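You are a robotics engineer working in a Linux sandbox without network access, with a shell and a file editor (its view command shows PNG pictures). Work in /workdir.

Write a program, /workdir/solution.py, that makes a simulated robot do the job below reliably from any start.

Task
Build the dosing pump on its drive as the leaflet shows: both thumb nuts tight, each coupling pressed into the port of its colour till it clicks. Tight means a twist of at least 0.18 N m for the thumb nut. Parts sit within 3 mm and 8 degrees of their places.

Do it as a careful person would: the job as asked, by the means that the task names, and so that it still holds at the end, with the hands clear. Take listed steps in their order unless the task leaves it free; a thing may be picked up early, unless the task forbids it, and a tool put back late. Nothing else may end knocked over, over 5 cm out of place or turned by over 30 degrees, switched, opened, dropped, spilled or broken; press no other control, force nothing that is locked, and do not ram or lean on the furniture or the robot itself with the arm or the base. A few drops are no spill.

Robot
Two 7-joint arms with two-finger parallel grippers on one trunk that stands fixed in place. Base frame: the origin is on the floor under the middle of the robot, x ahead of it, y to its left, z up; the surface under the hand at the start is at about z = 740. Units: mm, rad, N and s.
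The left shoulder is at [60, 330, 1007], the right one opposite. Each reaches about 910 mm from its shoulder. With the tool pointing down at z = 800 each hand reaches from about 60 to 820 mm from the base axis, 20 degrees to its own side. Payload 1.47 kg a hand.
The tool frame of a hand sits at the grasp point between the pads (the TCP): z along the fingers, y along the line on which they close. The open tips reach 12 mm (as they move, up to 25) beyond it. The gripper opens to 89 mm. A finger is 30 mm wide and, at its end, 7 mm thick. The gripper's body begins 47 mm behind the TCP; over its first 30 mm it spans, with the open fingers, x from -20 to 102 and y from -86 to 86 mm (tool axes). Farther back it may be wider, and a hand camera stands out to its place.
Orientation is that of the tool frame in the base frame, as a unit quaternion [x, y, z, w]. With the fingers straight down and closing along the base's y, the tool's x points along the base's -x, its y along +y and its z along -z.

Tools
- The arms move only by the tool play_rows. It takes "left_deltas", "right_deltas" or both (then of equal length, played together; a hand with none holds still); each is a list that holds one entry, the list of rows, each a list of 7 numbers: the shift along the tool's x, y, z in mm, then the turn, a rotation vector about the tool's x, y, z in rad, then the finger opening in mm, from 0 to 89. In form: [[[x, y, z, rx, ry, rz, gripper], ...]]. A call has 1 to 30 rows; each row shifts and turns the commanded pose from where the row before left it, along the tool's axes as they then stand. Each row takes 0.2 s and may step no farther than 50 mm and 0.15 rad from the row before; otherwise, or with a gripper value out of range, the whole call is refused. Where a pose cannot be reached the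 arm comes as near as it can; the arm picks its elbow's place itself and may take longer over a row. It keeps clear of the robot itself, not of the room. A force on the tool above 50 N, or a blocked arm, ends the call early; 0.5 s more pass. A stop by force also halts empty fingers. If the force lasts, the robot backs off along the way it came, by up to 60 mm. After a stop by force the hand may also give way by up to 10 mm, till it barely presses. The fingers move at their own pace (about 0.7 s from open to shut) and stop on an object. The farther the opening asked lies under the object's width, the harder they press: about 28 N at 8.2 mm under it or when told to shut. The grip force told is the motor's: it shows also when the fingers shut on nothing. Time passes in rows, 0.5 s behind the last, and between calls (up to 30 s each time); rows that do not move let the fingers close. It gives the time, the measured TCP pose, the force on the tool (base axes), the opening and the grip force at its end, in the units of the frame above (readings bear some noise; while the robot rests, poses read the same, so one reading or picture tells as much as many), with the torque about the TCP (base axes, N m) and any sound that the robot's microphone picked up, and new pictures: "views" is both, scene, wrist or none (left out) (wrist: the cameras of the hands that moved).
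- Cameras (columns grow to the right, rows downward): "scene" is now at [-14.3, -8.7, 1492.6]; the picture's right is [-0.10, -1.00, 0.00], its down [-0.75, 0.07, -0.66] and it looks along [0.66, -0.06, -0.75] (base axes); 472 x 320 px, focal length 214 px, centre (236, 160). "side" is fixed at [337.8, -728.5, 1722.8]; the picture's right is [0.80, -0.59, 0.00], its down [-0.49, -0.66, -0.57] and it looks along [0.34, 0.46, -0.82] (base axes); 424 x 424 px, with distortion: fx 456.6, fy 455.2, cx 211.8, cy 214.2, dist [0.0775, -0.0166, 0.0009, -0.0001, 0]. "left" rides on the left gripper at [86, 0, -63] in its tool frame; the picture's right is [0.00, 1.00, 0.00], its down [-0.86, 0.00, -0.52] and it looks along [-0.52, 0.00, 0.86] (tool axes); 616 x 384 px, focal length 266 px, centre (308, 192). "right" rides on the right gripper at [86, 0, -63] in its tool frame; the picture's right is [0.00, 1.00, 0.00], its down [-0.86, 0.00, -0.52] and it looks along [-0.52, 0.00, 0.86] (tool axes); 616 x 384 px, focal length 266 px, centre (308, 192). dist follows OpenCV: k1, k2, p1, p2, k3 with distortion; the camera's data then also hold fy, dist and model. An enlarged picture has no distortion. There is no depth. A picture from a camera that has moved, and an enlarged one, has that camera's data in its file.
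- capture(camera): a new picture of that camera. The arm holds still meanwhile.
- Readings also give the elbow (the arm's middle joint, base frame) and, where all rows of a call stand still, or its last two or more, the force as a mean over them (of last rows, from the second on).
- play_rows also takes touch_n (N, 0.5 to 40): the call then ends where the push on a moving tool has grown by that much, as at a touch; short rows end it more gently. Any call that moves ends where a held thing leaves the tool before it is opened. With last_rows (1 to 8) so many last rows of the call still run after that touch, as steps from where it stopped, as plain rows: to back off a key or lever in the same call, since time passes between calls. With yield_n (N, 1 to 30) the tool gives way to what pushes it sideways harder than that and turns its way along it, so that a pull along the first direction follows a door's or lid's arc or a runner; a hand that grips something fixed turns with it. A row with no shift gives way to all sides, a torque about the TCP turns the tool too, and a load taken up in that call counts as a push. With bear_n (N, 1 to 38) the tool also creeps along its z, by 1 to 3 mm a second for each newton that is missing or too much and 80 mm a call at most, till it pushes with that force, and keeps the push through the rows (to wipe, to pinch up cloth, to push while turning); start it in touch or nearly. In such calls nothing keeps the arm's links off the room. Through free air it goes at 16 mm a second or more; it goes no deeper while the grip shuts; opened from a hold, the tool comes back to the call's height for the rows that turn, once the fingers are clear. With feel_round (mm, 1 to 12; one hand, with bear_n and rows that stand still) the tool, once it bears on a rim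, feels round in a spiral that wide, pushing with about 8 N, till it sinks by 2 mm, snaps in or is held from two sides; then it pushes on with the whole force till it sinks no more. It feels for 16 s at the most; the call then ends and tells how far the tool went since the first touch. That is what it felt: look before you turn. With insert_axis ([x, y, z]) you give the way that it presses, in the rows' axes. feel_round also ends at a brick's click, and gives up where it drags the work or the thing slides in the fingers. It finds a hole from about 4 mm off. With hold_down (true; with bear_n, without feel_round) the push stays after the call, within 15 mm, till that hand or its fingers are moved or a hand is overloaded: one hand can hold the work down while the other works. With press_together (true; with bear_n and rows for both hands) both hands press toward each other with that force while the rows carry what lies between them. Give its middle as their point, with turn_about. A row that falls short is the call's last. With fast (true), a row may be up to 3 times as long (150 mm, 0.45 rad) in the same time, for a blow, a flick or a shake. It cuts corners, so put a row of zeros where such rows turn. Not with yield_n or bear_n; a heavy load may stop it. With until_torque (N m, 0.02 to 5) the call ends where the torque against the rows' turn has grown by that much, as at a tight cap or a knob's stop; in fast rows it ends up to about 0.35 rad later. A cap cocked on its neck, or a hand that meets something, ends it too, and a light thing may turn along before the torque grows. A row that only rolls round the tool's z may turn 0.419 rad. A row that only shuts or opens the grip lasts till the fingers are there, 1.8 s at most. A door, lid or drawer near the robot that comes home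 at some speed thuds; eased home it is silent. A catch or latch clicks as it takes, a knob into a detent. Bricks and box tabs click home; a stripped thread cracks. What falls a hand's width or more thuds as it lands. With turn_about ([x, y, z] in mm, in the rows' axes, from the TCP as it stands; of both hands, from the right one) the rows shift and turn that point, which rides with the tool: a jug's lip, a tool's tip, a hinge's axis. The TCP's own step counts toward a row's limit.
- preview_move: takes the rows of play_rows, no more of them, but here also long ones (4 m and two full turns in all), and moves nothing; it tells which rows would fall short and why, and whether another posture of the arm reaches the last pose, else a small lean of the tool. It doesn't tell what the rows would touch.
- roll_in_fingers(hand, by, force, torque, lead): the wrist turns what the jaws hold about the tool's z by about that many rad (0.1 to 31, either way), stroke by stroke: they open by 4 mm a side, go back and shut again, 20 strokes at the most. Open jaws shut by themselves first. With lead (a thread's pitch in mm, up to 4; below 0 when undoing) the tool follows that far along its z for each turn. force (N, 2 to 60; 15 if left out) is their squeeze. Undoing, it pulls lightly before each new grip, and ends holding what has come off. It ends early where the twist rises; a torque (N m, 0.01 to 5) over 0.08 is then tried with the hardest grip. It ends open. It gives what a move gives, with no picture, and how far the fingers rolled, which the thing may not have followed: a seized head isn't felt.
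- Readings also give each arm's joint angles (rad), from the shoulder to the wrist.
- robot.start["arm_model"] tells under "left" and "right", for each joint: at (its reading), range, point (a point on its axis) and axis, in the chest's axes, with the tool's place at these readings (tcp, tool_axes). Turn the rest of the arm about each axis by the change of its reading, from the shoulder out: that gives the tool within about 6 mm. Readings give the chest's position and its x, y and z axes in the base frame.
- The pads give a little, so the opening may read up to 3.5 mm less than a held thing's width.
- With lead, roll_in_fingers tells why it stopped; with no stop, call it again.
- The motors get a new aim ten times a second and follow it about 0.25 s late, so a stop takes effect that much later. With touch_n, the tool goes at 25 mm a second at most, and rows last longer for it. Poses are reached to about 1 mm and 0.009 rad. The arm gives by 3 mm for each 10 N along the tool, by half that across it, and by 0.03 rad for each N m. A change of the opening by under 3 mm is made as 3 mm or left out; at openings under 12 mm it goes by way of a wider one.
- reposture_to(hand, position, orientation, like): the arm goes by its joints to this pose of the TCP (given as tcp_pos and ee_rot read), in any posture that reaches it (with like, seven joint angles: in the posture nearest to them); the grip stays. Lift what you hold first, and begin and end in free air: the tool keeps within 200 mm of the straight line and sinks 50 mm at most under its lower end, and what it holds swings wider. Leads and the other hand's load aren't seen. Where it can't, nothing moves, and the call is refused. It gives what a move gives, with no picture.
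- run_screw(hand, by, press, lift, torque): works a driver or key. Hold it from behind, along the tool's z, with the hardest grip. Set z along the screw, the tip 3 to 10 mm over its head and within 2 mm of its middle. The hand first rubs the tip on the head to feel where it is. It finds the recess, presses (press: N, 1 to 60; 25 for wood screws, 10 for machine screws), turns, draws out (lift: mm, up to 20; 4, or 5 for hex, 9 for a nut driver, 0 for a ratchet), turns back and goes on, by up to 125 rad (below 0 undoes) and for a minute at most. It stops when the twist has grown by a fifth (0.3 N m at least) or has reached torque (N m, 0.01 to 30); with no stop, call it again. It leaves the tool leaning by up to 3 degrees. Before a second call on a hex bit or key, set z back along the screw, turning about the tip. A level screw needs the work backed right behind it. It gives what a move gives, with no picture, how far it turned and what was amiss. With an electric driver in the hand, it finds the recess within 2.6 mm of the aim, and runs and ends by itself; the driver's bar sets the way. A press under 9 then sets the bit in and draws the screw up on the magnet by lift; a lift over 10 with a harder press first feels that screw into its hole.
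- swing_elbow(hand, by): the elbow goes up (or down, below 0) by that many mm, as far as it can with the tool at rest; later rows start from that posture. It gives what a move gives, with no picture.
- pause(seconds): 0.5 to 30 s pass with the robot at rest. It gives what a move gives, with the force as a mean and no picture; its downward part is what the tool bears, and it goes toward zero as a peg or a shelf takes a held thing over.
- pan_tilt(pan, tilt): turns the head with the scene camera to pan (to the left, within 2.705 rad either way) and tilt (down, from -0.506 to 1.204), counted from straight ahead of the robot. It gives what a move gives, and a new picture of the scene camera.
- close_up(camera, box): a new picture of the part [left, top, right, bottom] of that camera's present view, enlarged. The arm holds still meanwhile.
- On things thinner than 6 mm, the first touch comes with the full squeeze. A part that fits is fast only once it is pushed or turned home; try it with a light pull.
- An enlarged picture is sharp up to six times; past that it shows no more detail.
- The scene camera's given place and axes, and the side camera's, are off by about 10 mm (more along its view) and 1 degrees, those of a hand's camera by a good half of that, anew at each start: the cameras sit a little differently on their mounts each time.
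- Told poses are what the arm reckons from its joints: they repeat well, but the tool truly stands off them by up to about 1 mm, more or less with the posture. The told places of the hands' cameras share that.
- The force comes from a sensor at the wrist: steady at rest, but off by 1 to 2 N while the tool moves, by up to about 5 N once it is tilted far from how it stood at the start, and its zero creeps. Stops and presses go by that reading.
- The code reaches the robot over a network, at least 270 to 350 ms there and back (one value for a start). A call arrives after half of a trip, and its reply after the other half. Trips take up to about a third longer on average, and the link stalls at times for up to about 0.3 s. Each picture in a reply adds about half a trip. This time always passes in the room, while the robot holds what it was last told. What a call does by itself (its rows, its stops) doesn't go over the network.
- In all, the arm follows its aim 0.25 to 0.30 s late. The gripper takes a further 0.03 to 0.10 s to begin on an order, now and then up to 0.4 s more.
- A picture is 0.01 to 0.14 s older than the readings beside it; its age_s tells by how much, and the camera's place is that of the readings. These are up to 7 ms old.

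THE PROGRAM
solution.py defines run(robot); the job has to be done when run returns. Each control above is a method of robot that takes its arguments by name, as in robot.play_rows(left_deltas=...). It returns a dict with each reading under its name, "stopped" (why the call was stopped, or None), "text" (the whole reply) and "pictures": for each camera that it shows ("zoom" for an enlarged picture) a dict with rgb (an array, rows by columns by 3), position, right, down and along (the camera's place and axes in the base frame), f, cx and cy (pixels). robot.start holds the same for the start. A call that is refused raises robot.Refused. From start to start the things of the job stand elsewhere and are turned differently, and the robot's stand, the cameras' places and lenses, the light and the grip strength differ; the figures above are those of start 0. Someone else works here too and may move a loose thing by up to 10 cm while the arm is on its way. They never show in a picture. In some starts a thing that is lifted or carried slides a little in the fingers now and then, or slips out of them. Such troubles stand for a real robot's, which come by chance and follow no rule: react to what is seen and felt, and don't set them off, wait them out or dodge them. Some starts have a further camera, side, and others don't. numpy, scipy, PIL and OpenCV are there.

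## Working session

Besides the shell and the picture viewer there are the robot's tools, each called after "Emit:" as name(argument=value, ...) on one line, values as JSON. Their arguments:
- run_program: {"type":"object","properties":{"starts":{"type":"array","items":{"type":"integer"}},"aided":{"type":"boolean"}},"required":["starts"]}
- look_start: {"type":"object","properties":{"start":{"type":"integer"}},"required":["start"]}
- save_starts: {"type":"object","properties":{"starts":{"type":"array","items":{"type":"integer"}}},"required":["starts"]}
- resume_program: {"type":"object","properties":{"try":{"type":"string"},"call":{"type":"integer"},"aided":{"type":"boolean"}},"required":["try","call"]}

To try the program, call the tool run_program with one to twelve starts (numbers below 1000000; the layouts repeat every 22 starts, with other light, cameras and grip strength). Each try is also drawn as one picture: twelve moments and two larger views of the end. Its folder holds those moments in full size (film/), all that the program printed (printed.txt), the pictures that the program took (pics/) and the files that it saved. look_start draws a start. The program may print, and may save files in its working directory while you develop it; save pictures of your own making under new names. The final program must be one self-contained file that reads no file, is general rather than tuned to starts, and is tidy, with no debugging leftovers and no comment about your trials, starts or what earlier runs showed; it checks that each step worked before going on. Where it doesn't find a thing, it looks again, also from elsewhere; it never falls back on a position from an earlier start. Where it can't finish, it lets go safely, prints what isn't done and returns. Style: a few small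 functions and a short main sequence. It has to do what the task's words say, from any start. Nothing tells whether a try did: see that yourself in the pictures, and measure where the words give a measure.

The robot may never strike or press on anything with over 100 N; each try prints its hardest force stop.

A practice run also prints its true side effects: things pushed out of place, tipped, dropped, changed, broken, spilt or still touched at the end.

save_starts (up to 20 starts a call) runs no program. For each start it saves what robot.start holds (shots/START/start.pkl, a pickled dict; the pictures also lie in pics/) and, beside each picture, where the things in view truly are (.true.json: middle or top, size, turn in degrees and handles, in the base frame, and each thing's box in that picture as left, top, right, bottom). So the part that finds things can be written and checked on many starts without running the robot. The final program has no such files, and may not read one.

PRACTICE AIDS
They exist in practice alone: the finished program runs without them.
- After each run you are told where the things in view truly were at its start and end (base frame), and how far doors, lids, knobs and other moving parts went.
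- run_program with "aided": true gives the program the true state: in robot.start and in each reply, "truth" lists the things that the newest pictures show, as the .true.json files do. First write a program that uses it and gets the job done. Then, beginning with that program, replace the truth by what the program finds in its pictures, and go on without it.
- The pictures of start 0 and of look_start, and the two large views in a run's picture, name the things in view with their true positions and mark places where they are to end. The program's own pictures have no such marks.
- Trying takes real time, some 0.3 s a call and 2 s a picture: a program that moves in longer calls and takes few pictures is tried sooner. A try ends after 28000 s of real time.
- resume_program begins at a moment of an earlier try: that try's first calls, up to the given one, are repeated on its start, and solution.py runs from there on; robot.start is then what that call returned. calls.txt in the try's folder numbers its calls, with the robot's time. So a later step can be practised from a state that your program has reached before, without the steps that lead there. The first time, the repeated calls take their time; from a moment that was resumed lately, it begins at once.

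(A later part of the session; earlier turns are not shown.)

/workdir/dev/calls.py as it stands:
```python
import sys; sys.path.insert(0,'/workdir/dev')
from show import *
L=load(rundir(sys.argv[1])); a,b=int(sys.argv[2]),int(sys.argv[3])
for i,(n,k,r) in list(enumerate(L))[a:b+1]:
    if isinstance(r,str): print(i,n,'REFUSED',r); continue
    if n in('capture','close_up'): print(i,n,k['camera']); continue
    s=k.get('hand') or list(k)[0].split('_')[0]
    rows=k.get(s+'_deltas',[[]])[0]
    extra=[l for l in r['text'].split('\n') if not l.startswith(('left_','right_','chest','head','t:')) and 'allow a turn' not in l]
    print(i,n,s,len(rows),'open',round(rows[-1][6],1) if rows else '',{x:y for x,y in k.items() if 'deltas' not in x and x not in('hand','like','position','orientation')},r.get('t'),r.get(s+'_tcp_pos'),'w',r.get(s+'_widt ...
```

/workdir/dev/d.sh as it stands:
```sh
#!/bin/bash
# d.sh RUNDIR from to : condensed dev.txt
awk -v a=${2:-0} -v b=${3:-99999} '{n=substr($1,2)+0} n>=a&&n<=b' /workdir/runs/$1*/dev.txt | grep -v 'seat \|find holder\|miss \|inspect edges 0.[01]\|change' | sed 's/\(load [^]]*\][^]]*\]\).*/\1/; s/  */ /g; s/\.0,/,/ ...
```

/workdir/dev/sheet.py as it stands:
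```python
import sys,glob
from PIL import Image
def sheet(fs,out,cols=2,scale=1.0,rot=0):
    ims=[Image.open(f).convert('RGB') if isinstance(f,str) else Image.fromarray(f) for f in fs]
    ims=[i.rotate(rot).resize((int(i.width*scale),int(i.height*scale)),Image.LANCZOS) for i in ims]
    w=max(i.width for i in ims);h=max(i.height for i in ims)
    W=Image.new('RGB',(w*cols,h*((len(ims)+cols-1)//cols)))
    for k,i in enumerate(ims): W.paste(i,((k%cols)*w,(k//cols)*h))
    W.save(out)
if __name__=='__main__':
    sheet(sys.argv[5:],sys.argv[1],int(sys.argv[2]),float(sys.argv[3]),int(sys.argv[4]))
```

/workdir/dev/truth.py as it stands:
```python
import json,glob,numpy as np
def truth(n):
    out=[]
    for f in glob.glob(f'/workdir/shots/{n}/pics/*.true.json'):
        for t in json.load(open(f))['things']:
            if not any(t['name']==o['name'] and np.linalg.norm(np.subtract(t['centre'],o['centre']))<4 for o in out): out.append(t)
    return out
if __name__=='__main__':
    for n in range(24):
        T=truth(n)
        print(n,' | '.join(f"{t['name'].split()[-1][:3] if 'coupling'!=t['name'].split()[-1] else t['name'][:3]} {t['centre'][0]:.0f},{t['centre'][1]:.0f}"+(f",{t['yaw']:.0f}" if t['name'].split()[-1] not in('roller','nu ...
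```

```bash
cd /workdir && W=200 dev/d.sh 069_start65 225 380; cat dev/show.py; ls runs/069_start65 runs/069_start65/film
```

```text
[226] seen 1.4 [789.1 132.9 748.0] [-0.6 -0.0 -0.0]
[226] find nut [(1.45, [789, 133, 748], 1), (1.22, [790, 132, 751], 1), (1.21, [788, 133, 749], -1), (1.02, [787, 133, 753], 0)]
[228] grip 25.6 25.7 [ 0.7 -0.6 1. ]
[230] load 0.5 [-0.6 0.1 1.0] [ 0.0 -0.4 0. ]
[233] load 0.5 [ 0.3 -0.4 -0.2] [-0.0 -0.3 0. ]
[235] lower 14.5 left 11.8 [0.2 0.1 0.1] True
[235] seated 15.29
[236] feel 7.9 [ 0.6 -0.5 1.1] ['t: 704.1', "left joints allow a turn about the tool's z of: [3.491, -3.316]", 'the left tool went since the first touch: [-0.6, 1.2, -8.2]', 'stopped in row 3 (left ha
[238] load 0.6 [-0.6 0.2 0.7] [ 0.4 -0.4 0. ]
[242] inspect edges 0.3 colours 0.9 height 11.49
[242] TROUBLE the nut does not sit in its place
[251] inspect edges 0.5 colours 0.9 height 6.40
[254] lower 25 left -0.9 [-0.3 0.1 0.4] False
[255] roll [ 610.3 -267.9 860.5] [-0.7 0. 0.6] ['t: 804.9', 'fingers rolled: 18.85', 'strokes: 7']
[256] roll [ 610.5 -268. 858.8] [-0.7 0.1 0.3] ['t: 866.0', 'fingers rolled: 15.708', 'strokes: 6']
[257] roll [ 609.9 -267.5 858. ] [-0.7 -0.2 0.4] ['t: 898.5', 'fingers rolled: 2.321', 'strokes: 4', 'stopped: the twist at the wrist rose to the torque asked for']
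[260] inspect edges 0.5 colours 1.0 height -0.22
[260] nudge inlet coupling [833.7 70.0 748.4] -9.1 [ 7.6 87.6 0. ]
[267] lower 45 left 0.2 [ 0.6 -0.8 0.6] False
[273] seen -0.3 [832.7 104.9 748.0] [-4.2 0.1 0.0]
[273] find inlet coupling [(1.17, [826, 83, 749], 0)]
[273] nudge inlet coupling [826.0 83.3 748.5] -13.4 [-5.0 57.7 0. ]
[277] lower 45 left 0.5 [ 0.7 -0.7 0.5] False
[283] seen -0.7 [821.3 131.3 748.3] [-0.8 -1.6 -0. ]
[283] find inlet coupling [(1.15, [817, 92, 748], 0)]
[283] nudge inlet coupling [816.9 91.6 748.3] -25.3 [ 11.2 -31.0 0. ]
[287] lower 45 left 0.6 [ 0.7 -0.7 0.5] False
[293] seen -0.1 [826.3 67.7 749.1] [-0.3 -0.4 -0. ]
[293] find inlet coupling [(1.22, [825, 79, 748], 0)]
[293] nudge inlet coupling [824.6 79.1 748.4] -22.7 [ 0. 88. 0.]
[297] lower 45 left 0.2 [ 0.8 -0.8 0.5] False
[303] seen -0.7 [825.8 157.8 749.0] [0. 0. 0.]
[303] find inlet coupling [(1.09, [815, 90, 748], 0)]
[303] nudge inlet coupling [815.2 89.8 748.3 ] -24.9 [ 8.5 -31.8 0. ]
[307] lower 45 left -0.2 [ 0.7 -0.8 0.1] False
[313] seen 0.6 [820.5 68.4 748.7] [-1.5 2.6 -0.0]
[313] find inlet coupling [(0.96, [817, 69, 748], 0)]
[313] TROUBLE no hand gets at the inlet coupling
[325] lower 28 left -0.1 [-0.7 -0.3 0.8] False
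[325] felt -6.0 False
[346] find inlet coupling [(1.21, [817, 70, 748], 0)]
[346] find outlet coupling [(1.39, [686, 220, 748], 0)]
[347] nudge inlet coupling [817.2 69.5 748.3] -23.0 [-15.2 86.6 0. ]
[352] lower 45 left 0.1 [ 0.8 -0.5 0.3] False
[358] seen -0.6 [811.6 114.5 748.4] [ 2.3 -1.6 0.0]
[358] find inlet coupling [(1.29, [807, 84, 749], 0)]
[358] nudge inlet coupling [806.9 84.4 748.5] -16.1 [-30.1 82.6 0. ]
[363] lower 45 left 0.3 [ 0.6 -0.7 0.4] False
[369] seen -0.7 [771.0 159.8 749.4] [-8.9 1.0 -0. ]
[369] find inlet coupling [(1.41, [781, 128, 748], 0)]
[369] inlet coupling [781.1 127.7 748.3] left cost 4.4 width 16.8 lean 15.0 direct
[372] seen 1.4 [780.1 127.0 748.1] [-1.0 -0.6 -0.1]
[372] find inlet coupling [(1.47, [780, 127, 748], 0)]
[374] grip 16.8 16.8 [ 0.5 -0.4 0.2]
[376] load 0.4 [0.6 0.1 0.1] [0.0 1.1 0. ]
"""show.py run sel [cols] [scale]: overlays of noted views; sel = call numbers / tags, comma separated, or a-b"""
import sys; sys.path.insert(0,'/workdir/dev')
from off import *
from sol import *
def rundir(r):
    r=str(r)
    if '_' not in r: r=f'{int(r):03d}_*'
    else: a,b=r.split('_'); r=f'{int(a):03d}_start{b.replace("start","")}'
    return sorted(glob.glob(f'/workdir/runs/{r}'))[0].split('/')[-1]
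def notes(run):
    run=rundir(run); L=load(run); N,M=pickle.load(open(f'/workdir/runs/{run}/notes.pkl','rb'))
    return L,N,M
def view_of(L,n):
    p=next(iter(unpack(L[n['call']][2])['pictures'].values()))
    w=shades(p['rgb'])[1]; v=View(p,n['pose'],n['tool'],50,n.get('wood',0 if w is None else w)); v.fingers=[Thing(*f) for f in n['fingers']]
    return v,[Thing(*t) for t in n['things'] if t[0]!='shaft']
def chosen(sel,n):
    for s in sel.split(','):
        if s==n['tag'] or s==str(n['call']): return True
        if '-' in s and int(s.split('-')[0])<=n['call']<=int(s.split('-')[1]): return True
if __name__=='__main__':
    L,N,M=notes(sys.argv[1]); ims=[]
    s=float(sys.argv[4]) if len(sys.argv)>4 else 1
    for n in N:
        if chosen(sys.argv[2],n):
            v,things=view_of(L,n)
            im=overlay(v,[t for t in things if norm(t.middle-v.eye)<450 or n['tag']=='survey'],max(1,int(s)),gamma=0.75)
            cv2.putText(im,f"{n['call']} {n['tag']}",(5,20),0,.7,(255,0,255),2); ims.append(im)
    sheet(ims,'/tmp/s.png',int(sys.argv[3]) if len(sys.argv)>3 else 3,min(s,1)); print(len(ims))
runs/069_start65:
calls.txt
dev.txt
film
film.png
log.pkl
notes.pkl
pics
printed.txt
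solution.py

runs/069_start65/film:
00_0s.png
01_39s.png
02_85s.png
03_135s.png
04_203s.png
05_287s.png
06_361s.png
07_503s.png
08_866s.png
09_1130s.png
10_1253s.png
11_1427s.png
```

```bash
cd /workdir && OMP_NUM_THREADS=1 python3 dev/show.py 069_65 273,283,293,303,313,358 3 0.75
```

```text
6
```

View /tmp/s.png

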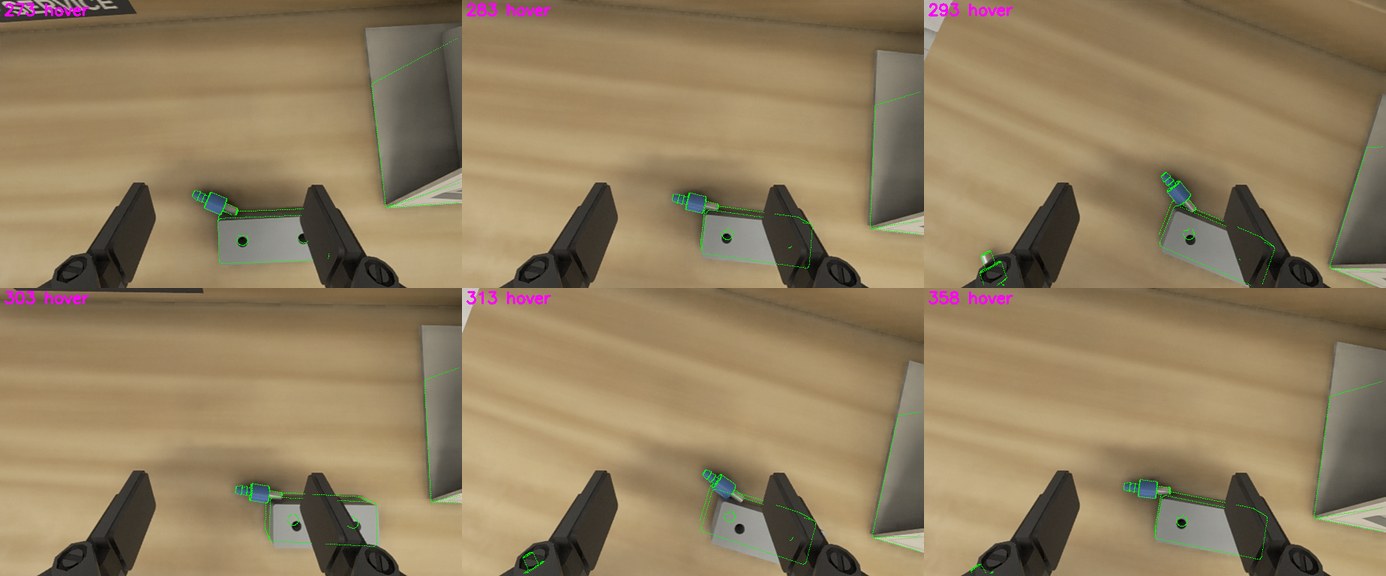

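```bash
cd /workdir && OMP_NUM_THREADS=1 python3 dev/calls.py 069_65 266 310 | cut -c1-230
```

```text
266 play_rows left 30 open 0.0 {'touch_n': 3} 932.2 [833.4, 32.3, 771.9] w 0.0 g 22.9 F [0.6, -0.9, 0.6]  []
267 play_rows left 1 open 0.0 {'touch_n': 3} 933.3 [833.3, 32.1, 771.1] w 0.0 g 22.3 F [0.6, -0.8, 0.6]  []
268 play_rows left 30 open 0.0 {'touch_n': 5} 937.5 [836.6, 73.9, 770.6] w 0.0 g 22.8 F [0.8, -0.7, 0.4]  ["stopped in row 17 (left hand): the force on the tool changed by as much as was asked; the commanded pose now lies on the r
269 play_rows left 2 open 0.0 {} 938.8 [836.7, 69.1, 770.8] w 0.0 g 22.5 F [0.7, -0.6, 0.5]  []
270 play_rows left 8 open 0.0 {} 941.3 [836.3, 68.9, 840.7] w 0.0 g 22.4 F [0.8, -0.6, 0.4]  []
271 play_rows left 3 open 89.0 {} 943.4 [836.4, 68.9, 840.7] w 88.8 g 0.1 F [0.7, -0.6, 0.3]  []
272 close_up left
273 capture left
274 play_rows left 3 open 0.0 {} 951.9 [836.4, 68.9, 840.7] w 0.0 g 22.4 F [0.6, -0.6, 0.3]  []
275 play_rows left 5 open 0.0 {} 953.9 [831.2, 44.5, 819.5] w 0.0 g 22.3 F [0.8, -0.8, 0.4]  []
276 play_rows left 30 open 0.0 {'touch_n': 3} 960.8 [832.9, 44.6, 775.5] w 0.0 g 22.8 F [0.9, -0.8, 0.6]  []
277 play_rows left 1 open 0.0 {'touch_n': 3} 962.0 [832.9, 44.3, 774.8] w 0.0 g 22.1 F [0.7, -0.7, 0.5]  []
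278 play_rows left 20 open 0.0 {'touch_n': 5} 966.8 [827.2, 101.9, 773.9] w 0.0 g 22.4 F [0.8, -0.7, 0.5]  []
279 play_rows left 2 open 0.0 {} 968.1 [827.8, 97.1, 774.5] w 0.0 g 22.4 F [0.8, -0.5, 0.6]  []
280 play_rows left 8 open 0.0 {} 970.6 [828.3, 97.3, 844.6] w 0.0 g 22.1 F [0.7, -0.6, 0.6]  []
281 play_rows left 3 open 89.0 {} 972.8 [828.1, 97.1, 844.3] w 88.8 g 0.1 F [0.7, -0.6, 0.5]  []
282 close_up left
283 capture left
284 play_rows left 3 open 0.0 {} 981.4 [828.2, 97.1, 844.3] w 0.0 g 22.4 F [0.7, -0.7, 0.5]  []
285 play_rows left 7 open 0.0 {} 983.7 [805.7, 129.6, 816.6] w 0.0 g 22.1 F [0.9, -0.5, 0.5]  []
286 play_rows left 30 open 0.0 {'touch_n': 3} 990.6 [806.2, 129.8, 773.2] w 0.0 g 22.4 F [1.0, -0.6, 0.9]  []
287 play_rows left 1 open 0.0 {'touch_n': 3} 991.7 [806.4, 129.9, 771.7] w 0.0 g 22.4 F [0.7, -0.7, 0.5]  []
288 play_rows left 11 open 0.0 {'touch_n': 5} 994.8 [817.7, 99.2, 771.7] w 0.0 g 22.6 F [0.8, -0.5, 0.5]  []
289 play_rows left 2 open 0.0 {} 996.2 [816.5, 103.4, 772.1] w 0.0 g 22.4 F [0.9, -0.7, 0.4]  []
290 play_rows left 8 open 0.0 {} 998.8 [816.6, 103.7, 842.2] w 0.0 g 23.1 F [0.7, -0.7, 0.4]  []
291 play_rows left 3 open 89.0 {} 1001.0 [816.7, 103.9, 842.1] w 88.8 g 0.1 F [0.8, -0.7, 0.3]  []
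292 close_up left
293 capture left
294 play_rows left 3 open 0.0 {} 1009.5 [816.7, 103.9, 842.1] w 0.0 g 22.4 F [0.8, -0.8, 0.3]  []
295 play_rows left 7 open 0.0 {} 1011.9 [827.4, 39.6, 819.7] w 0.0 g 23.2 F [0.8, -0.6, 0.3]  []
296 play_rows left 30 open 0.0 {'touch_n': 3} 1018.8 [827.7, 39.8, 776.4] w 0.0 g 22.2 F [0.9, -0.7, 0.3]  []
297 play_rows left 1 open 0.0 {'touch_n': 3} 1019.9 [827.9, 40.0, 774.4] w 0.0 g 22.5 F [0.8, -0.8, 0.5]  []
298 play_rows left 30 open 0.0 {'touch_n': 5} 1026.8 [828.1, 126.1, 774.6] w 0.0 g 22.9 F [0.9, -0.8, 0.4]  []
299 play_rows left 3 open 0.0 {} 1028.2 [828.7, 120.1, 774.7] w 0.0 g 22.8 F [0.9, -0.7, 0.4]  []
300 play_rows left 8 open 0.0 {} 1030.8 [828.6, 120.3, 844.4] w 0.0 g 22.5 F [0.9, -0.7, 0.6]  []
301 play_rows left 3 open 89.0 {} 1032.9 [828.5, 120.4, 845.4] w 88.8 g 0.1 F [0.8, -0.8, 0.4]  []
302 close_up left
303 capture left
304 play_rows left 3 open 0.0 {} 1041.6 [828.5, 120.4, 845.3] w 0.0 g 23.4 F [0.9, -0.8, 0.4]  []
305 play_rows left 6 open 0.0 {} 1043.8 [806.9, 129.9, 815.9] w 0.0 g 22.9 F [0.8, -0.8, 0.5]  []
306 play_rows left 30 open 0.0 {'touch_n': 3} 1050.6 [807.9, 130.6, 772.5] w 0.0 g 23.0 F [0.9, -0.6, 0.5]  []
307 play_rows left 1 open 0.0 {'touch_n': 3} 1051.8 [807.6, 129.7, 770.6] w 0.0 g 22.9 F [0.7, -0.8, 0.1]  []
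308 play_rows left 11 open 0.0 {'touch_n': 5} 1055.0 [815.8, 98.0, 771.3] w 0.0 g 22.9 F [0.9, -0.6, 0.3]  []
309 play_rows left 2 open 0.0 {} 1056.3 [814.7, 103.4, 771.8] w 0.0 g 22.8 F [0.7, -0.8, 0.5]  []
310 play_rows left 8 open 0.0 {} 1058.9 [814.9, 102.8, 841.7] w 0.0 g 23.0 F [0.6, -0.4, 0.2]  []
```

```bash
cd /workdir && W=200 dev/d.sh 069_start70 140 380; cat runs/069_start70/printed.txt | tail -20
```

```text
[142] inspect edges 0.5 colours 0.8 height 1.43
[142] housing [ 600. -149.1 752.1] right cost 3.8 width 27.5 lean 10.2 direct
[145] seen -0.7 [ 600.1 -146.2 752.0] [ 0.1 2.9 -0.1 ]
[145] find housing [(1.43, [580, -200, 752], 1)]
[145] housing [ 579.7 -200.0 751.6] right cost 3.5 width 27.5 lean 10.0 direct
[148] seen 1.5 [ 579.6 -200.4 751.6 ] [-0.0 -0.4 -0.0]
[148] find housing [(1.45, [580, -200, 752], 1)]
[150] grip 27.3 27.5 [-0.3 -0.2 -0.6]
[152] load 0.6 [ 0.1 -0.1 -0.1] [-0.1 -0.0 0.2]
[155] load 0.0 [ 0.6 -0.2 -2.8] [-1.0 1.7 -0.4]
[155] TROUBLE cannot make out how the housing sits in the fingers
[158] lower 64.5 left 67.4 [-0.3 -0.3 3.7] True
[186] find housing [(0.4, [570, -266, 754], 1), (0.35, [555, -200, 754], 1)]
[186] find cassette [(1.44, [613, -410, 751], 1)]
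[186] find cover [(1.47, [756, -214, 748], 1), (0.46, [733, -189, 749], 1), (0.29, [390, -736, 750], 1)]
[186] find inlet coupling [(1.45, [763, 131, 747], 0), (0.36, [616, -219, 749], 0)]
[186] find outlet coupling [(1.42, [626, 348, 747], 0)]
[186] find nut [(1.57, [676, 242, 747], 1), (1.55, [698, 327, 747], 1), (1.34, [678, 242, 749], 1), (1.32, [698, 328, 749], 1), (1.28, [698, 327, 751], -1), (1.25, [676, 242, 751], -1), (1.21, [697, 3
[186] find housing [(0.4, [570, -266, 754], 1), (0.35, [555, -200, 754], 1)]
[186] fallen housing [(1.03, [568, -237, 787], 90), (1.01, [568, -237, 787], 90), (1.02, [568, -237, 787], 90)]
[193] find housing [(0.31, [571, -259, 754], 1), (0.1, [580, -208, 754], 1)]
[193] fallen housing [(1.99, [568, -236, 787], 90), (1.99, [568, -236, 787], 90), (1.99, [568, -236, 787], 90)]
[194] housing [ 568.3 -236.3 786.7] right cost 8.3 width 27.5 lean 63.0 direct
[207] TROUBLE the right arm did not arrive
[235] find housing [(0.4, [575, -276, 753], 1), (0.25, [559, -201, 754], 1)]
[235] find cassette [(1.43, [613, -410, 751], 1)]
[235] find cover [(1.5, [756, -214, 748], 1), (0.3, [402, -731, 750], 1)]
[235] find inlet coupling [(1.41, [763, 131, 747], 0), (0.39, [615, -220, 749], 0)]
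[235] find outlet coupling [(1.42, [626, 348, 747], 0)]
[235] find nut [(1.55, [676, 242, 747], 1), (1.54, [697, 327, 747], 1), (1.34, [698, 328, 749], 1), (1.33, [678, 242, 749], 1), (1.26, [697, 327, 751], -1), (1.24, [676, 242, 751], -1), (1.22, [698, 3
[235] find housing [(0.4, [575, -276, 753], 1), (0.25, [559, -201, 754], 1)]
[235] fallen housing [(1.02, [569, -237, 787], 90), (1.02, [568, -236, 787], 90), (1.04, [568, -236, 787], 90)]
[242] find housing [(0.37, [572, -267, 754], 1), (0.21, [561, -201, 753], 1)]
[242] fallen housing [(1.82, [568, -237, 787], 90), (2.01, [568, -236, 787], 90), (2.01, [568, -236, 787], 90)]
[243] housing [ 567.8 -236.3 786.7 ] left cost 6.4 width 27.5 lean 72.1 direct
[258] seen free 0.8 [ 567.6 -238.0 788.2] [-0.2 -1.6 1.5]
[259] TROUBLE the hand met something on its way down to the housing
[290] find housing [(0.52, [567, -266, 754], 1), (0.36, [560, -198, 754], 1)]
[290] find cassette [(1.38, [613, -410, 751], 1)]
[290] find cover [(1.47, [756, -214, 748], 1), (0.27, [400, -739, 750], 1)]
[290] find inlet coupling [(1.4, [763, 131, 747], 0), (0.42, [616, -220, 749], 0)]
[290] find outlet coupling [(1.43, [626, 348, 747], 0)]
[290] find nut [(1.59, [676, 242, 747], 1), (1.54, [697, 327, 747], 1), (1.33, [675, 243, 749], 1), (1.32, [697, 328, 749], 1), (1.27, [698, 327, 751], -1), (1.24, [676, 242, 751], -1), (1.23, [698, 3
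[290] find housing [(0.52, [567, -266, 754], 1), (0.36, [560, -198, 754], 1)]
[290] fallen housing [(1, [569, -237, 787], 90), (0.98, [568, -236, 787], 90), (0.97, [569, -237, 787], 90)]
[297] find housing [(0.33, [568, -260, 754], 1), (0.23, [558, -204, 753], 1)]
[297] fallen housing [(1.76, [568, -237, 787], 90), (1.98, [568, -237, 787], 90), (1.97, [568, -236, 787], 90)]
[298] housing [ 568.0 -236.6 786.6] left cost 10.4 width 27.5 lean 67.6 direct
[314] seen free 0.7 [ 567.1 -237.1 787.1] [-0.8 -0.4 0.4]
[316] grip 27.3 27.5 [-0.3 -0.8 -0.2]
[318] load 0.6 [ 0.0 -0.3 -0.4] [ 0.1 -0.0 -0.1]
[319] TROUBLE the housing slipped out of the fingers
[350] find housing [(1.45, [576, -245, 752], 1)]
[350] find cassette [(1.4, [613, -410, 751], 1)]
[350] find cover [(1.48, [756, -214, 748], 1)]
[350] find inlet coupling [(1.43, [763, 131, 747], 0)]
[350] find outlet coupling [(1.42, [626, 348, 747], 0)]
[350] find nut [(1.57, [676, 242, 747], 1), (1.54, [698, 327, 747], 1), (1.35, [677, 243, 749], 1), (1.32, [698, 328, 749], 1), (1.27, [698, 327, 751], -1), (1.26, [676, 242, 751], -1), (1.21, [698, 3
[350] find housing [(1.45, [576, -245, 752], 1)]
[350] fallen housing [(1.06, [576, -245, 752], 0), (1.09, [576, -245, 752], 0), (1.08, [576, -245, 752], 1), (1.22, [576, -245, 752], 0)]
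[357] find housing [(1.46, [576, -245, 752], 1)]
[357] fallen housing [(1.96, [576, -245, 752], 0), (1.94, [576, -245, 752], 0), (1.91, [576, -245, 753], 1), (2.09, [576, -245, 752], 0)]
[358] housing [ 575.9 -244.9 752.0] right cost 3.6 width 27.5 lean 9.9 direct
[361] seen 1.5 [ 575.8 -245.5 751.7] [-0.0 -0.6 -0.2]
[361] find housing [(0.53, [568, -248, 753], 1)]
[363] grip 27.3 27.5 [-0.2 -0.7 -0.9]
[365] load 0.6 [-0.5 0.0 -0.3] [-0.1 -0.0 -0.1]
[368] load 0.5 [ 0.3 -0.2 0.0] [-0.0 0.2 0.0]
[371] lower 53.0 left 3.4 [-2.2 -1.2 -0.1] True
[371] seated 0.40
[375] inspect edges 0.6 colours 0.8 height 0.35
[375] cassette [ 612.6 -410.4 750.9] right cost 2.4 width 28 lean 0.1 direct
[378] seen 1.6 [ 612.4 -411.0 750.5] [-0.2 -0.6 -0.4]
[378] find cassette [(1.64, [612, -411, 751], 1)]
[380] grip 27.9 28 [ 0.4 -0.2 -1.2]
housing, try 1: cannot make out how the housing sits in the fingers
housing, try 2: the right arm did not arrive
housing, try 3: the hand met something on its way down to the housing
housing, try 4: the housing slipped out of the fingers
inlet coupling, try 1: the inlet coupling slipped out of the fingers
inlet coupling, try 2: the hand met something on its way down to the inlet coupling
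inlet coupling, try 3: the hand met something on its way down to the inlet coupling
calls 722 cpu 367
```

```bash
cd /workdir && OMP_NUM_THREADS=1 python3 dev/show.py 069_70 152-158,193,258 3 0.75; OMP_NUM_THREADS=1 python3 dev/calls.py 069_70 150 163 | cut -c1-200;  OMP_NUM_THREADS=1 python3 dev/calls.py 069_70 194 208 | cut -c1-250; OMP_NUM_THREADS=1 python3 dev/calls.py 069_70 254 260 | cut -c1-250
```

```text
5
150 play_rows right 3 open 18.5 {} 346.8 [626.0, -247.1, 775.1] w 27.3 g 27.7 F [-0.3, -0.2, -0.6]  []
151 play_rows right 4 open 18.5 {} 348.6 [626.1, -247.1, 810.0] w 27.3 g 27.6 F [-0.6, -0.5, -1.7]  []
152 close_up right
153 play_rows right 14 open 18.5 {} 353.7 [633.8, -66.2, 893.7] w 27.6 g 24.7 F [-2.0, -3.0, 8.3]  []
154 close_up right
155 capture right
156 capture right
157 play_rows right 16 open 18.5 {} 360.8 [632.7, -245.3, 804.5] w 39.3 g 27.4 F [3.8, 0.0, 25.0]  []
158 play_rows right 30 open 18.5 {'touch_n': 2} 362.1 [633.6, -244.8, 807.4] w 37.5 g 27.8 F [-0.3, -0.3, 3.7]  ["stopped in row 2 (right hand): the force on the tool changed by as much as was asked; 
159 play_rows right 3 open 43.5 {} 364.5 [633.7, -244.6, 807.3] w 43.5 g 0.1 F [0.3, 0.1, -0.7]  []
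160 play_rows right 12 open 43.5 {'touch_n': 4} 367.8 [632.5, -245.0, 849.2] w 43.5 g 0.0 F [0.0, -0.5, -0.5]  []
161 play_rows right 6 open 43.5 {} 369.9 [632.6, -244.9, 899.6] w 43.5 g 0.0 F [-0.4, -0.3, -0.3]  []
162 play_rows right 3 open 89.0 {} 372.0 [632.1, -244.7, 898.9] w 88.8 g 0.1 F [0.2, -0.1, -0.4]  []
163 play_rows right 15 open 89.0 {} 375.9 [666.8, -10.2, 910.2] w 88.8 g 0.0 F [-0.1, -0.2, -0.5]  []
194 reposture_to left 0 open  {} 470.8 [539.7, 540.3, 930.2] w 88.8 g 0.1 F [-0.8, -0.6, -0.2]  []
195 play_rows right 3 open 36.5 {} 478.3 [487.0, -539.7, 929.7] w 36.9 g 0.0 F [-0.2, 0.2, -1.0]  []
196 play_rows right 3 open 36.5 {} 480.0 [435.4, -540.4, 929.5] w 36.9 g 0.0 F [0.2, -0.2, -0.8]  []
197 play_rows right 3 open 36.5 {} 481.5 [401.1, -520.8, 926.0] w 36.9 g 0.1 F [0.2, -0.1, -0.7]  []
198 play_rows right 3 open 36.5 {} 483.1 [406.2, -462.0, 917.0] w 36.9 g 0.1 F [0.6, -0.3, -0.8]  []
199 play_rows right 3 open 36.5 {} 484.7 [411.5, -403.5, 906.7] w 36.9 g 0.0 F [0.3, -0.3, -1.0]  []
200 play_rows right 3 open 36.5 {} 486.2 [416.1, -344.6, 897.2] w 36.9 g 0.0 F [0.0, -0.3, -0.7]  []
201 play_rows right 3 open 36.5 {} 487.7 [420.7, -286.3, 888.3] w 36.9 g 0.1 F [0.3, -0.2, -0.9]  []
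202 play_rows right 3 open 36.5 {} 489.3 [426.3, -227.3, 878.2] w 36.9 g 0.0 F [0.2, -0.5, -0.8]  []
203 play_rows right 3 open 36.5 {} 490.8 [430.5, -168.7, 868.4] w 36.9 g 0.0 F [0.8, -0.1, -0.3]  []
204 play_rows right 3 open 36.5 {} 492.3 [483.2, -169.5, 870.3] w 36.9 g 0.0 F [0.3, 0.2, -0.5]  []
205 play_rows right 3 open 36.5 {} 494.0 [535.6, -169.3, 888.8] w 36.9 g 0.1 F [-0.2, -0.1, -0.6]  []
206 play_rows right 3 open 36.5 {} 495.3 [555.0, -169.7, 874.3] w 36.9 g 0.0 F [-0.1, -0.4, -0.5]  ['right hand out of reach, approached as far as the arm can: row 2 (row 2: the arm is stretched; short by 16.0 mm and 0.122 rad)']
207 swing_elbow right 0 open  {'by': 250} 496.8 [554.7, -169.5, 874.2] w 36.9 g 0.0 F [0.0, 0.0, -0.3]  ['right hand out of reach, approached as far as the arm can: row 1']
208 capture right
254 play_rows left 3 open 36.5 {} 623.4 [562.8, -86.5, 884.7] w 36.3 g 0.0 F [-0.3, -0.7, 0.3]  []
255 play_rows left 3 open 36.5 {} 624.9 [566.0, -144.7, 889.7] w 36.3 g 0.0 F [-0.2, -0.4, -0.2]  []
256 play_rows left 3 open 36.5 {} 626.4 [567.7, -165.6, 862.3] w 36.3 g 0.0 F [-0.2, -1.5, 8.8]  []
257 close_up left
258 capture left
259 play_rows left 12 open 36.5 {'touch_n': 3} 629.3 [567.7, -165.7, 860.6] w 36.3 g 0.1 F [-1.0, -0.6, -0.1]  ["stopped in row 3 (left hand): the force on the tool changed by as much as was asked; the commanded pose now lies on the row's line, as fa
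260 capture left
```

View /tmp/s.png

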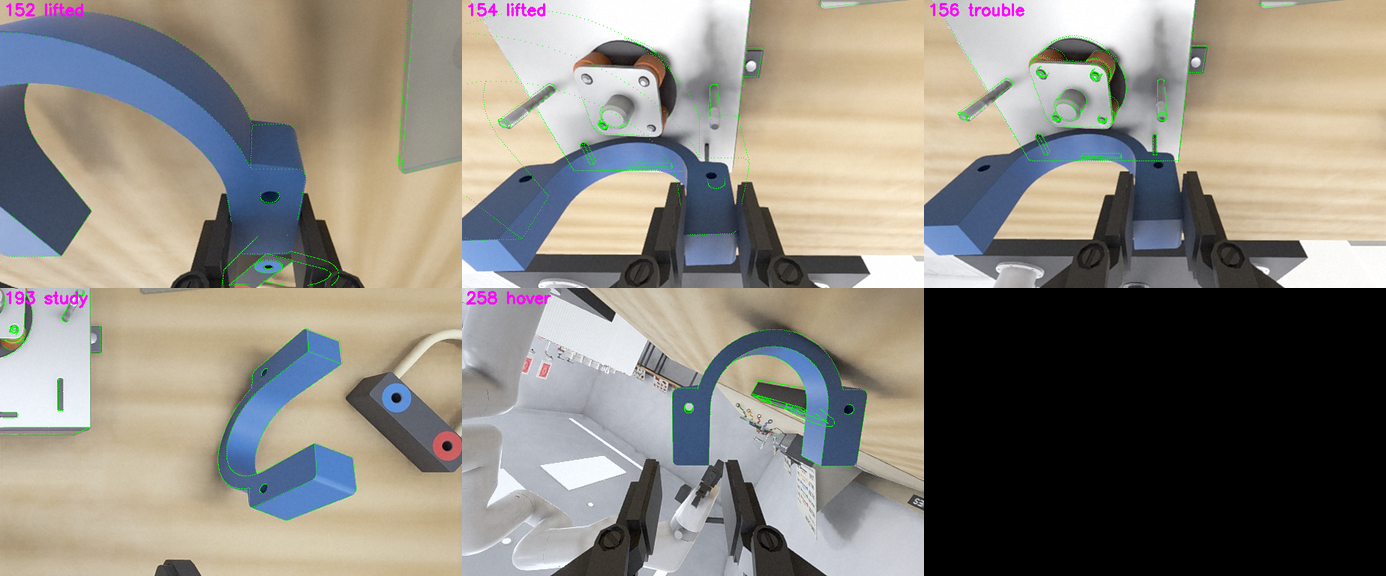

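```bash
cd /workdir && W=170 dev/d.sh 069_start70 488 640 | grep -v 'find outlet'; OMP_NUM_THREADS=1 python3 dev/show.py 069_70 529-535,565-571,600-612 3 0.75
```

```text
[489] load 0.5 [ 0.3 0.3 -0.5 ] [0.0 0.7 0. ]
[494] TROUBLE the inlet coupling slipped out of the fingers
[505] lower 28 left -0.5 [ 0. -0.5 0.6] False
[505] felt -6.5 False
[509] find inlet coupling [(0.56, [630, -64, 834], 0), (0.53, [636, 38, 834], 0), (0.42, [711, -10, 834], 0)]
[527] find inlet coupling [(1.31, [554, -23, 748], 0)]
[528] inlet coupling [553.8 -23.0 747.7] left cost 18.9 width 46.8 lean 10.0 relay
[532] seen 1.0 [553.5 -23.2 747.7] [-0.2 -0.1 -0.0]
[532] find inlet coupling [(1.08, [554, -23, 748], 0)]
[533] TROUBLE the hand met something on its way down to the inlet coupling
[544] lower 28 left -0.5 [-0.2 -0.5 0.4] False
[544] felt -6.6 False
[563] find inlet coupling [(1.33, [554, -23, 747], 0)]
[564] inlet coupling [553.9 -23.1 747.5 ] right cost 19.1 width 46.8 lean 10.0 relay
[568] seen 1.0 [554.1 -23.5 747.4] [ 0.2 -0.3 -0.0]
[568] find inlet coupling [(1.06, [554, -23, 748], 0)]
[569] TROUBLE the hand met something on its way down to the inlet coupling
[572] BRUSHED [ -0.4 -0.3 -36.9] [-4.2 -0.6 1.5]
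[581] lower 28 left -1.6 [ 0.1 -0.4 0. ] False
[581] felt -7.8 False
[603] find inlet coupling [(1.3, [554, -23, 748], 0)]
[604] inlet coupling [553.9 -23.1 747.6] left cost 19.9 width 46.8 lean 10.0 relay
[608] seen 1.2 [554.4 -23.1 747.9] [0.5 0.0 0.3]
[608] find inlet coupling [(1.27, [554, -23, 748], 0)]
[610] grip 46.8 46.8 [-0.3 -0.4 0.6]
[612] load 0.5 [-0.1 0.1 -0.4] [-0.1 -0.3 -0. ]
[614] lower 15 left 2.4 [-0.6 -0.5 0.3] True
[616] inlet coupling [480. 65.0 748.3 ] right cost 3.4 width 16.8 lean 10.0 direct
[622] seen -0.0 [480.3 66.6 748.3] [0.3 1.6 0.0]
[622] find inlet coupling [(1.48, [481, 74, 748], 0)]
[622] inlet coupling [481.4 73.9 747.9] right cost 3.4 width 16.8 lean 10.0 direct
[625] seen 1.5 [481.0 73.8 747.7] [-0.3 -0.0 -0.2]
[625] find inlet coupling [(1.51, [481, 74, 748], 0)]
[627] grip 16.8 16.8 [0.2 0.3 0.2]
[629] load 0.5 [ 0.7 -0.3 -0.2] [ 0.1 0.6 -0. ]
11
```

View /tmp/s.png

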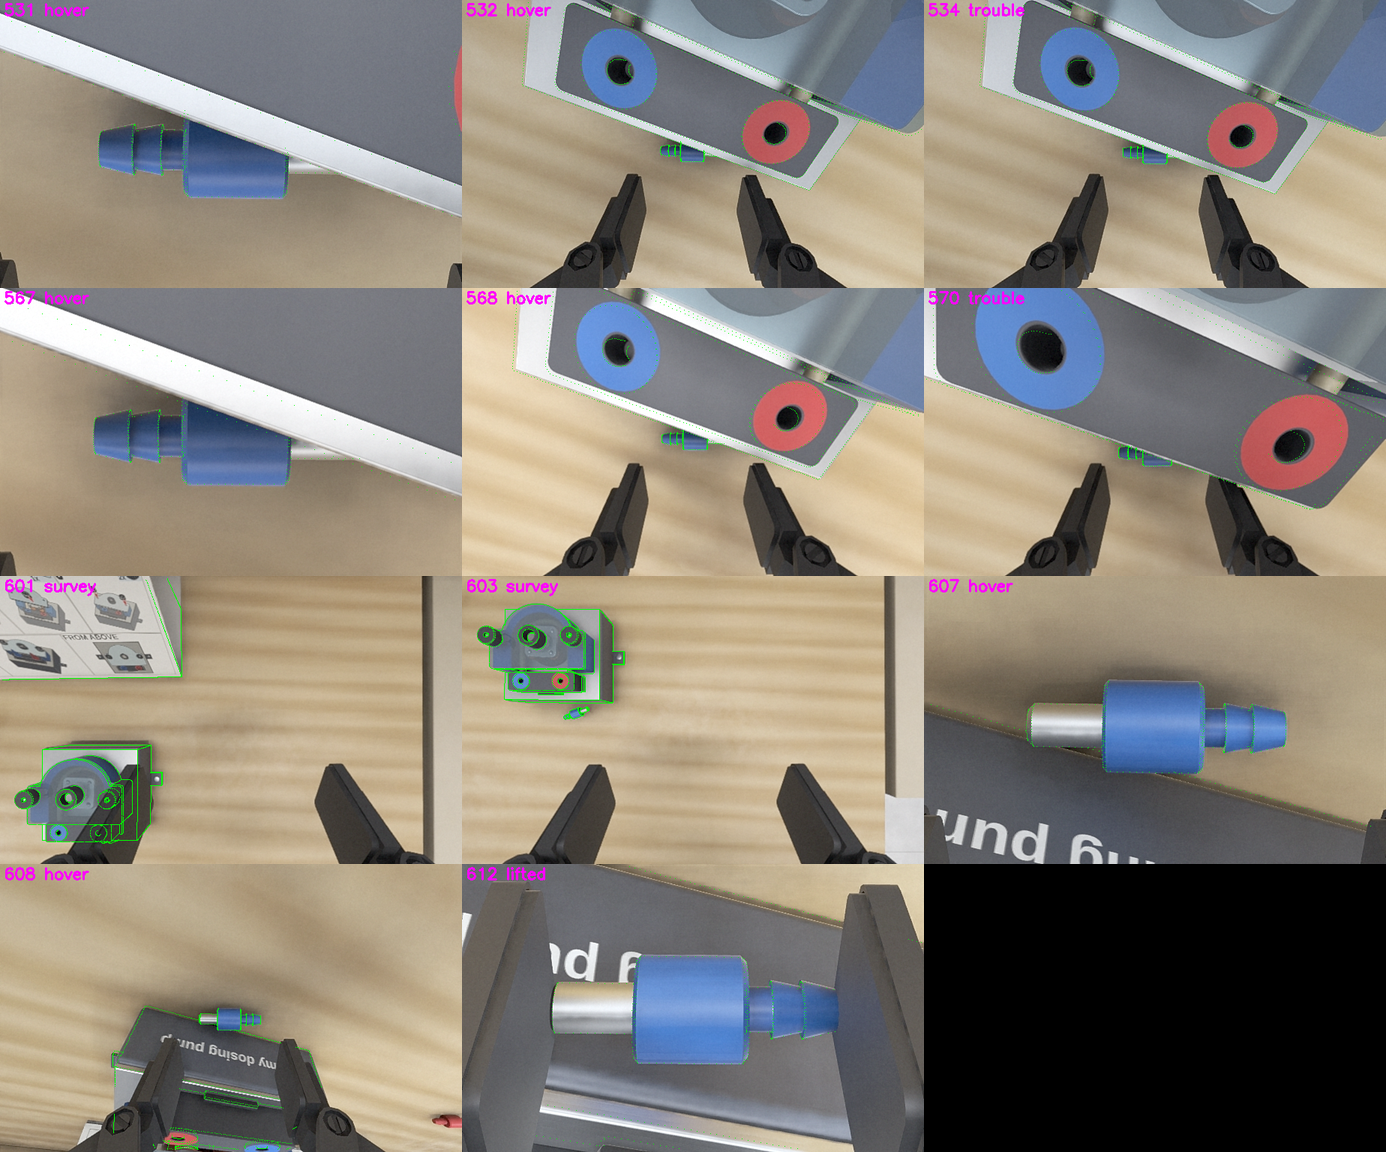

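```bash
cd /workdir && OMP_NUM_THREADS=1 python3 dev/calls.py 069_70 529 537 | cut -c1-190;  OMP_NUM_THREADS=1 python3 dev/calls.py 069_70 565 574 | cut -c1-190; cat dev/off.py; cat dev/tail.py
```

```text
529 play_rows left 30 open 55.8 {} 1604.2 [541.8, -9.1, 829.7] w 55.5 g 0.0 F [-0.2, -0.7, 0.3]  []
530 play_rows left 4 open 55.8 {} 1605.8 [542.0, -28.1, 812.4] w 55.5 g 0.1 F [-0.3, -0.3, 0.5]  []
531 close_up left
532 capture left
533 play_rows left 12 open 55.8 {'touch_n': 3} 1608.9 [542.1, -27.4, 809.8] w 55.5 g 0.1 F [-0.2, -0.4, 0.1]  ["stopped in row 3 (left hand): the force on the tool changed by as much as was 
534 capture left
535 play_rows left 3 open 61.5 {} 1611.2 [542.1, -27.6, 809.9] w 61.5 g 0.0 F [0.0, -0.5, 0.0]  []
536 play_rows left 12 open 61.5 {'touch_n': 4} 1614.5 [541.9, -28.4, 854.5] w 61.5 g 0.0 F [-0.2, -0.6, 0.2]  []
537 play_rows left 6 open 61.5 {} 1616.7 [541.2, -28.3, 904.8] w 61.5 g 0.0 F [-0.2, -0.4, 0.4]  []
565 play_rows right 30 open 55.8 {} 1681.4 [543.3, -28.8, 823.5] w 56.1 g 0.0 F [0.2, -0.2, -0.3]  []
566 play_rows right 1 open 55.8 {} 1682.5 [542.1, -28.5, 811.4] w 56.1 g 0.0 F [-0.3, -0.4, 0.0]  []
567 close_up right
568 capture right
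569 play_rows right 12 open 55.8 {'touch_n': 3} 1686.4 [542.4, -28.9, 788.9] w 56.1 g 0.0 F [0.6, -0.7, 0.2]  ["stopped in row 8 (right hand): the force on the tool changed by as much as was
570 capture right
571 play_rows right 3 open 62.1 {} 1688.8 [541.6, -28.6, 788.6] w 61.5 g 0.0 F [-2.1, 0.4, -0.4]  []
572 play_rows right 12 open 62.1 {'touch_n': 4} 1690.5 [542.0, -29.2, 797.0] w 62.1 g 0.6 F [-4.2, -0.6, 1.5]  ["stopped in row 4 (right hand): the force on the tool changed by as much as wa
573 play_rows right 10 open 62.1 {'touch_n': 6} 1693.5 [543.5, -28.8, 832.4] w 62.1 g 0.1 F [0.3, 0.1, -0.2]  []
574 play_rows right 6 open 62.1 {} 1695.6 [543.1, -28.1, 882.4] w 62.1 g 0.1 F [0.4, -0.6, -0.2]  []
import sys,pickle,glob,cv2,numpy as np
sys.path.insert(0,'/workdir/dev')
from sheet import sheet
from truth import truth
np.set_printoptions(precision=2,suppress=True,linewidth=170)
def unpack(r):
    if isinstance(r,str): return r
    r=dict(r)
    if 'pictures' in r: r['pictures']={k:{**p,'rgb':cv2.imdecode(p['rgb'],1)} for k,p in r['pictures'].items()}
    return r
def load(run): return pickle.load(open(f'/workdir/runs/{run}/log.pkl','rb'))
class End(BaseException): pass
class Replay:
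    """Feeds the recorded replies back, in order of each call's name."""
    class Refused(Exception): pass
    def __init__(s,run,upto=10**9):
        s.log=load(run); s.start=unpack(s.log[0][2]); s.i=0; s.upto=upto
    def __getattr__(s,name):
        def call(**kw):
            s.i+=1
            if s.i>=len(s.log) or s.i>s.upto: raise End('end of log')
            n,k,r=s.log[s.i]
            if n!=name: raise End(f'call {s.i}: {name} but log has {n}')
            if isinstance(r,str): raise s.Refused(r)
            s.last=unpack(r); return s.last
        return call
def overlay(view,things,s=2,others=(),gamma=1,col=(0,255,0)):
    from sol import apply
    im=cv2.resize((255*(view.rgb/255.)**gamma).astype(np.uint8),None,fx=s,fy=s,interpolation=cv2.INTER_CUBIC)
    for t in things:
        i=view.visible(t,[o for o in list(things)+list(others) if o is not t])
        for u in view.pixels(apply(t.pose,t.shape.points[i])):
            x,y=np.round((u+.5)*s-.5).astype(int); im[y:y+1+(s>1),x:x+1+(s>1)]=col
    return im


# ---------------------------------------------------------------- dev recorder
import pickle as _pickle, time as _time, traceback as _tb
np.set_printoptions(precision=2, suppress=True, linewidth=170)
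class _Rec:
    def __init__(s, robot):
        s._r, s.Refused, s.start, s.log, s.notes, s.marks = robot, robot.Refused, robot.start, [], [], []
        s.log.append(('start', {}, s.pack(robot.start)))
    @staticmethod
    def pack(r):
        r = dict(r)
        if 'pictures' in r:
            r['pictures'] = {k: {**p, 'rgb': cv2.imencode('.png', p['rgb'])[1]} for k, p in r['pictures'].items()}
        return r
    def __getattr__(s, name):
        def call(**kw):
            try:
                r = getattr(s._r, name)(**kw)
            except s.Refused as e:
                s.log.append((name, kw, str(e))); raise
            s.log.append((name, kw, s.pack(r)))
            for p in r.get('pictures', {}).values(): _IDS[id(p['rgb'])] = len(s.log) - 1
            s.last = r
            return r
        return call
_run, _IDS, _LINES = run, {}, []
REC = None
def LOG(*a):
    _LINES.append(' '.join(['[%d]' % (len(REC.log) - 1)] + ['%.2f' % x if isinstance(x, (float, np.floating)) else str(x) for x in a]))
def NOTE(tag, view, things):
    REC.notes.append(dict(tag=tag, wood=view.wood, call=_IDS.get(id(view.rgb)), pose=view.pose, tool=view.tool, fingers=[(f.kind, f.pose) for f in view.fingers], things=[(t.kind, t.pose.copy(), t.on) for t in things]))
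def MARK(bench, step):
    REC.marks.append(dict(call=len(REC.log) - 1, step=step, things=[(t.kind, t.pose.copy(), t.on) for t in bench.things], arms=[{k: v for k, v in vars(a).items() if k not in ('robot', 'load', 'lens')} | {'lens': {k: v for k, v in a.lens.items() if k != 'rgb'}} for a in bench.arms], busy=[a.name for a in bench.busy]))
def run(robot):
    global REC
    REC = _Rec(robot); t = _time.process_time()
    try:
        _run(REC)
    except Exception:
        LOG(_tb.format_exc()); print(_tb.format_exc()[-(30 if 'LOST' in _tb.format_exc() else 300):])
    finally:
        _pickle.dump(REC.log, open('log.pkl', 'wb'))
        _pickle.dump((REC.notes, REC.marks), open('notes.pkl', 'wb'))
        open('dev.txt', 'w').write('\n'.join(_LINES) + '\n')
        print('calls', len(REC.log), 'cpu %.0f' % (_time.process_time() - t))
SKIP = 0
if 'RESUME' in globals():
    import base64 as _b
    _M = _pickle.loads(_b.b64decode(RESUME)); SKIP = _M['step'] + 1
    def _init(s, robot):
        s.arms = []
        for d in _M['arms']:
            a = Arm.__new__(Arm); vars(a).update(d); a.robot = robot; a.load = None; a.failed = []; a.calibrated = True; a.wood = d.get("wood", 0)
            a.lens = {**d['lens'], 'rgb': np.zeros((384, 616, 3), np.uint8)}; s.arms.append(a)
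        s.things = [Thing(*t) for t in _M['things']]; s.busy = {a for a in s.arms if a.name in _M['busy']}
    Bench.__init__ = _init
    _survey = Bench.survey
    def _once(s, *w, **k):
        Bench.survey = _survey
    Bench.survey = _once
```

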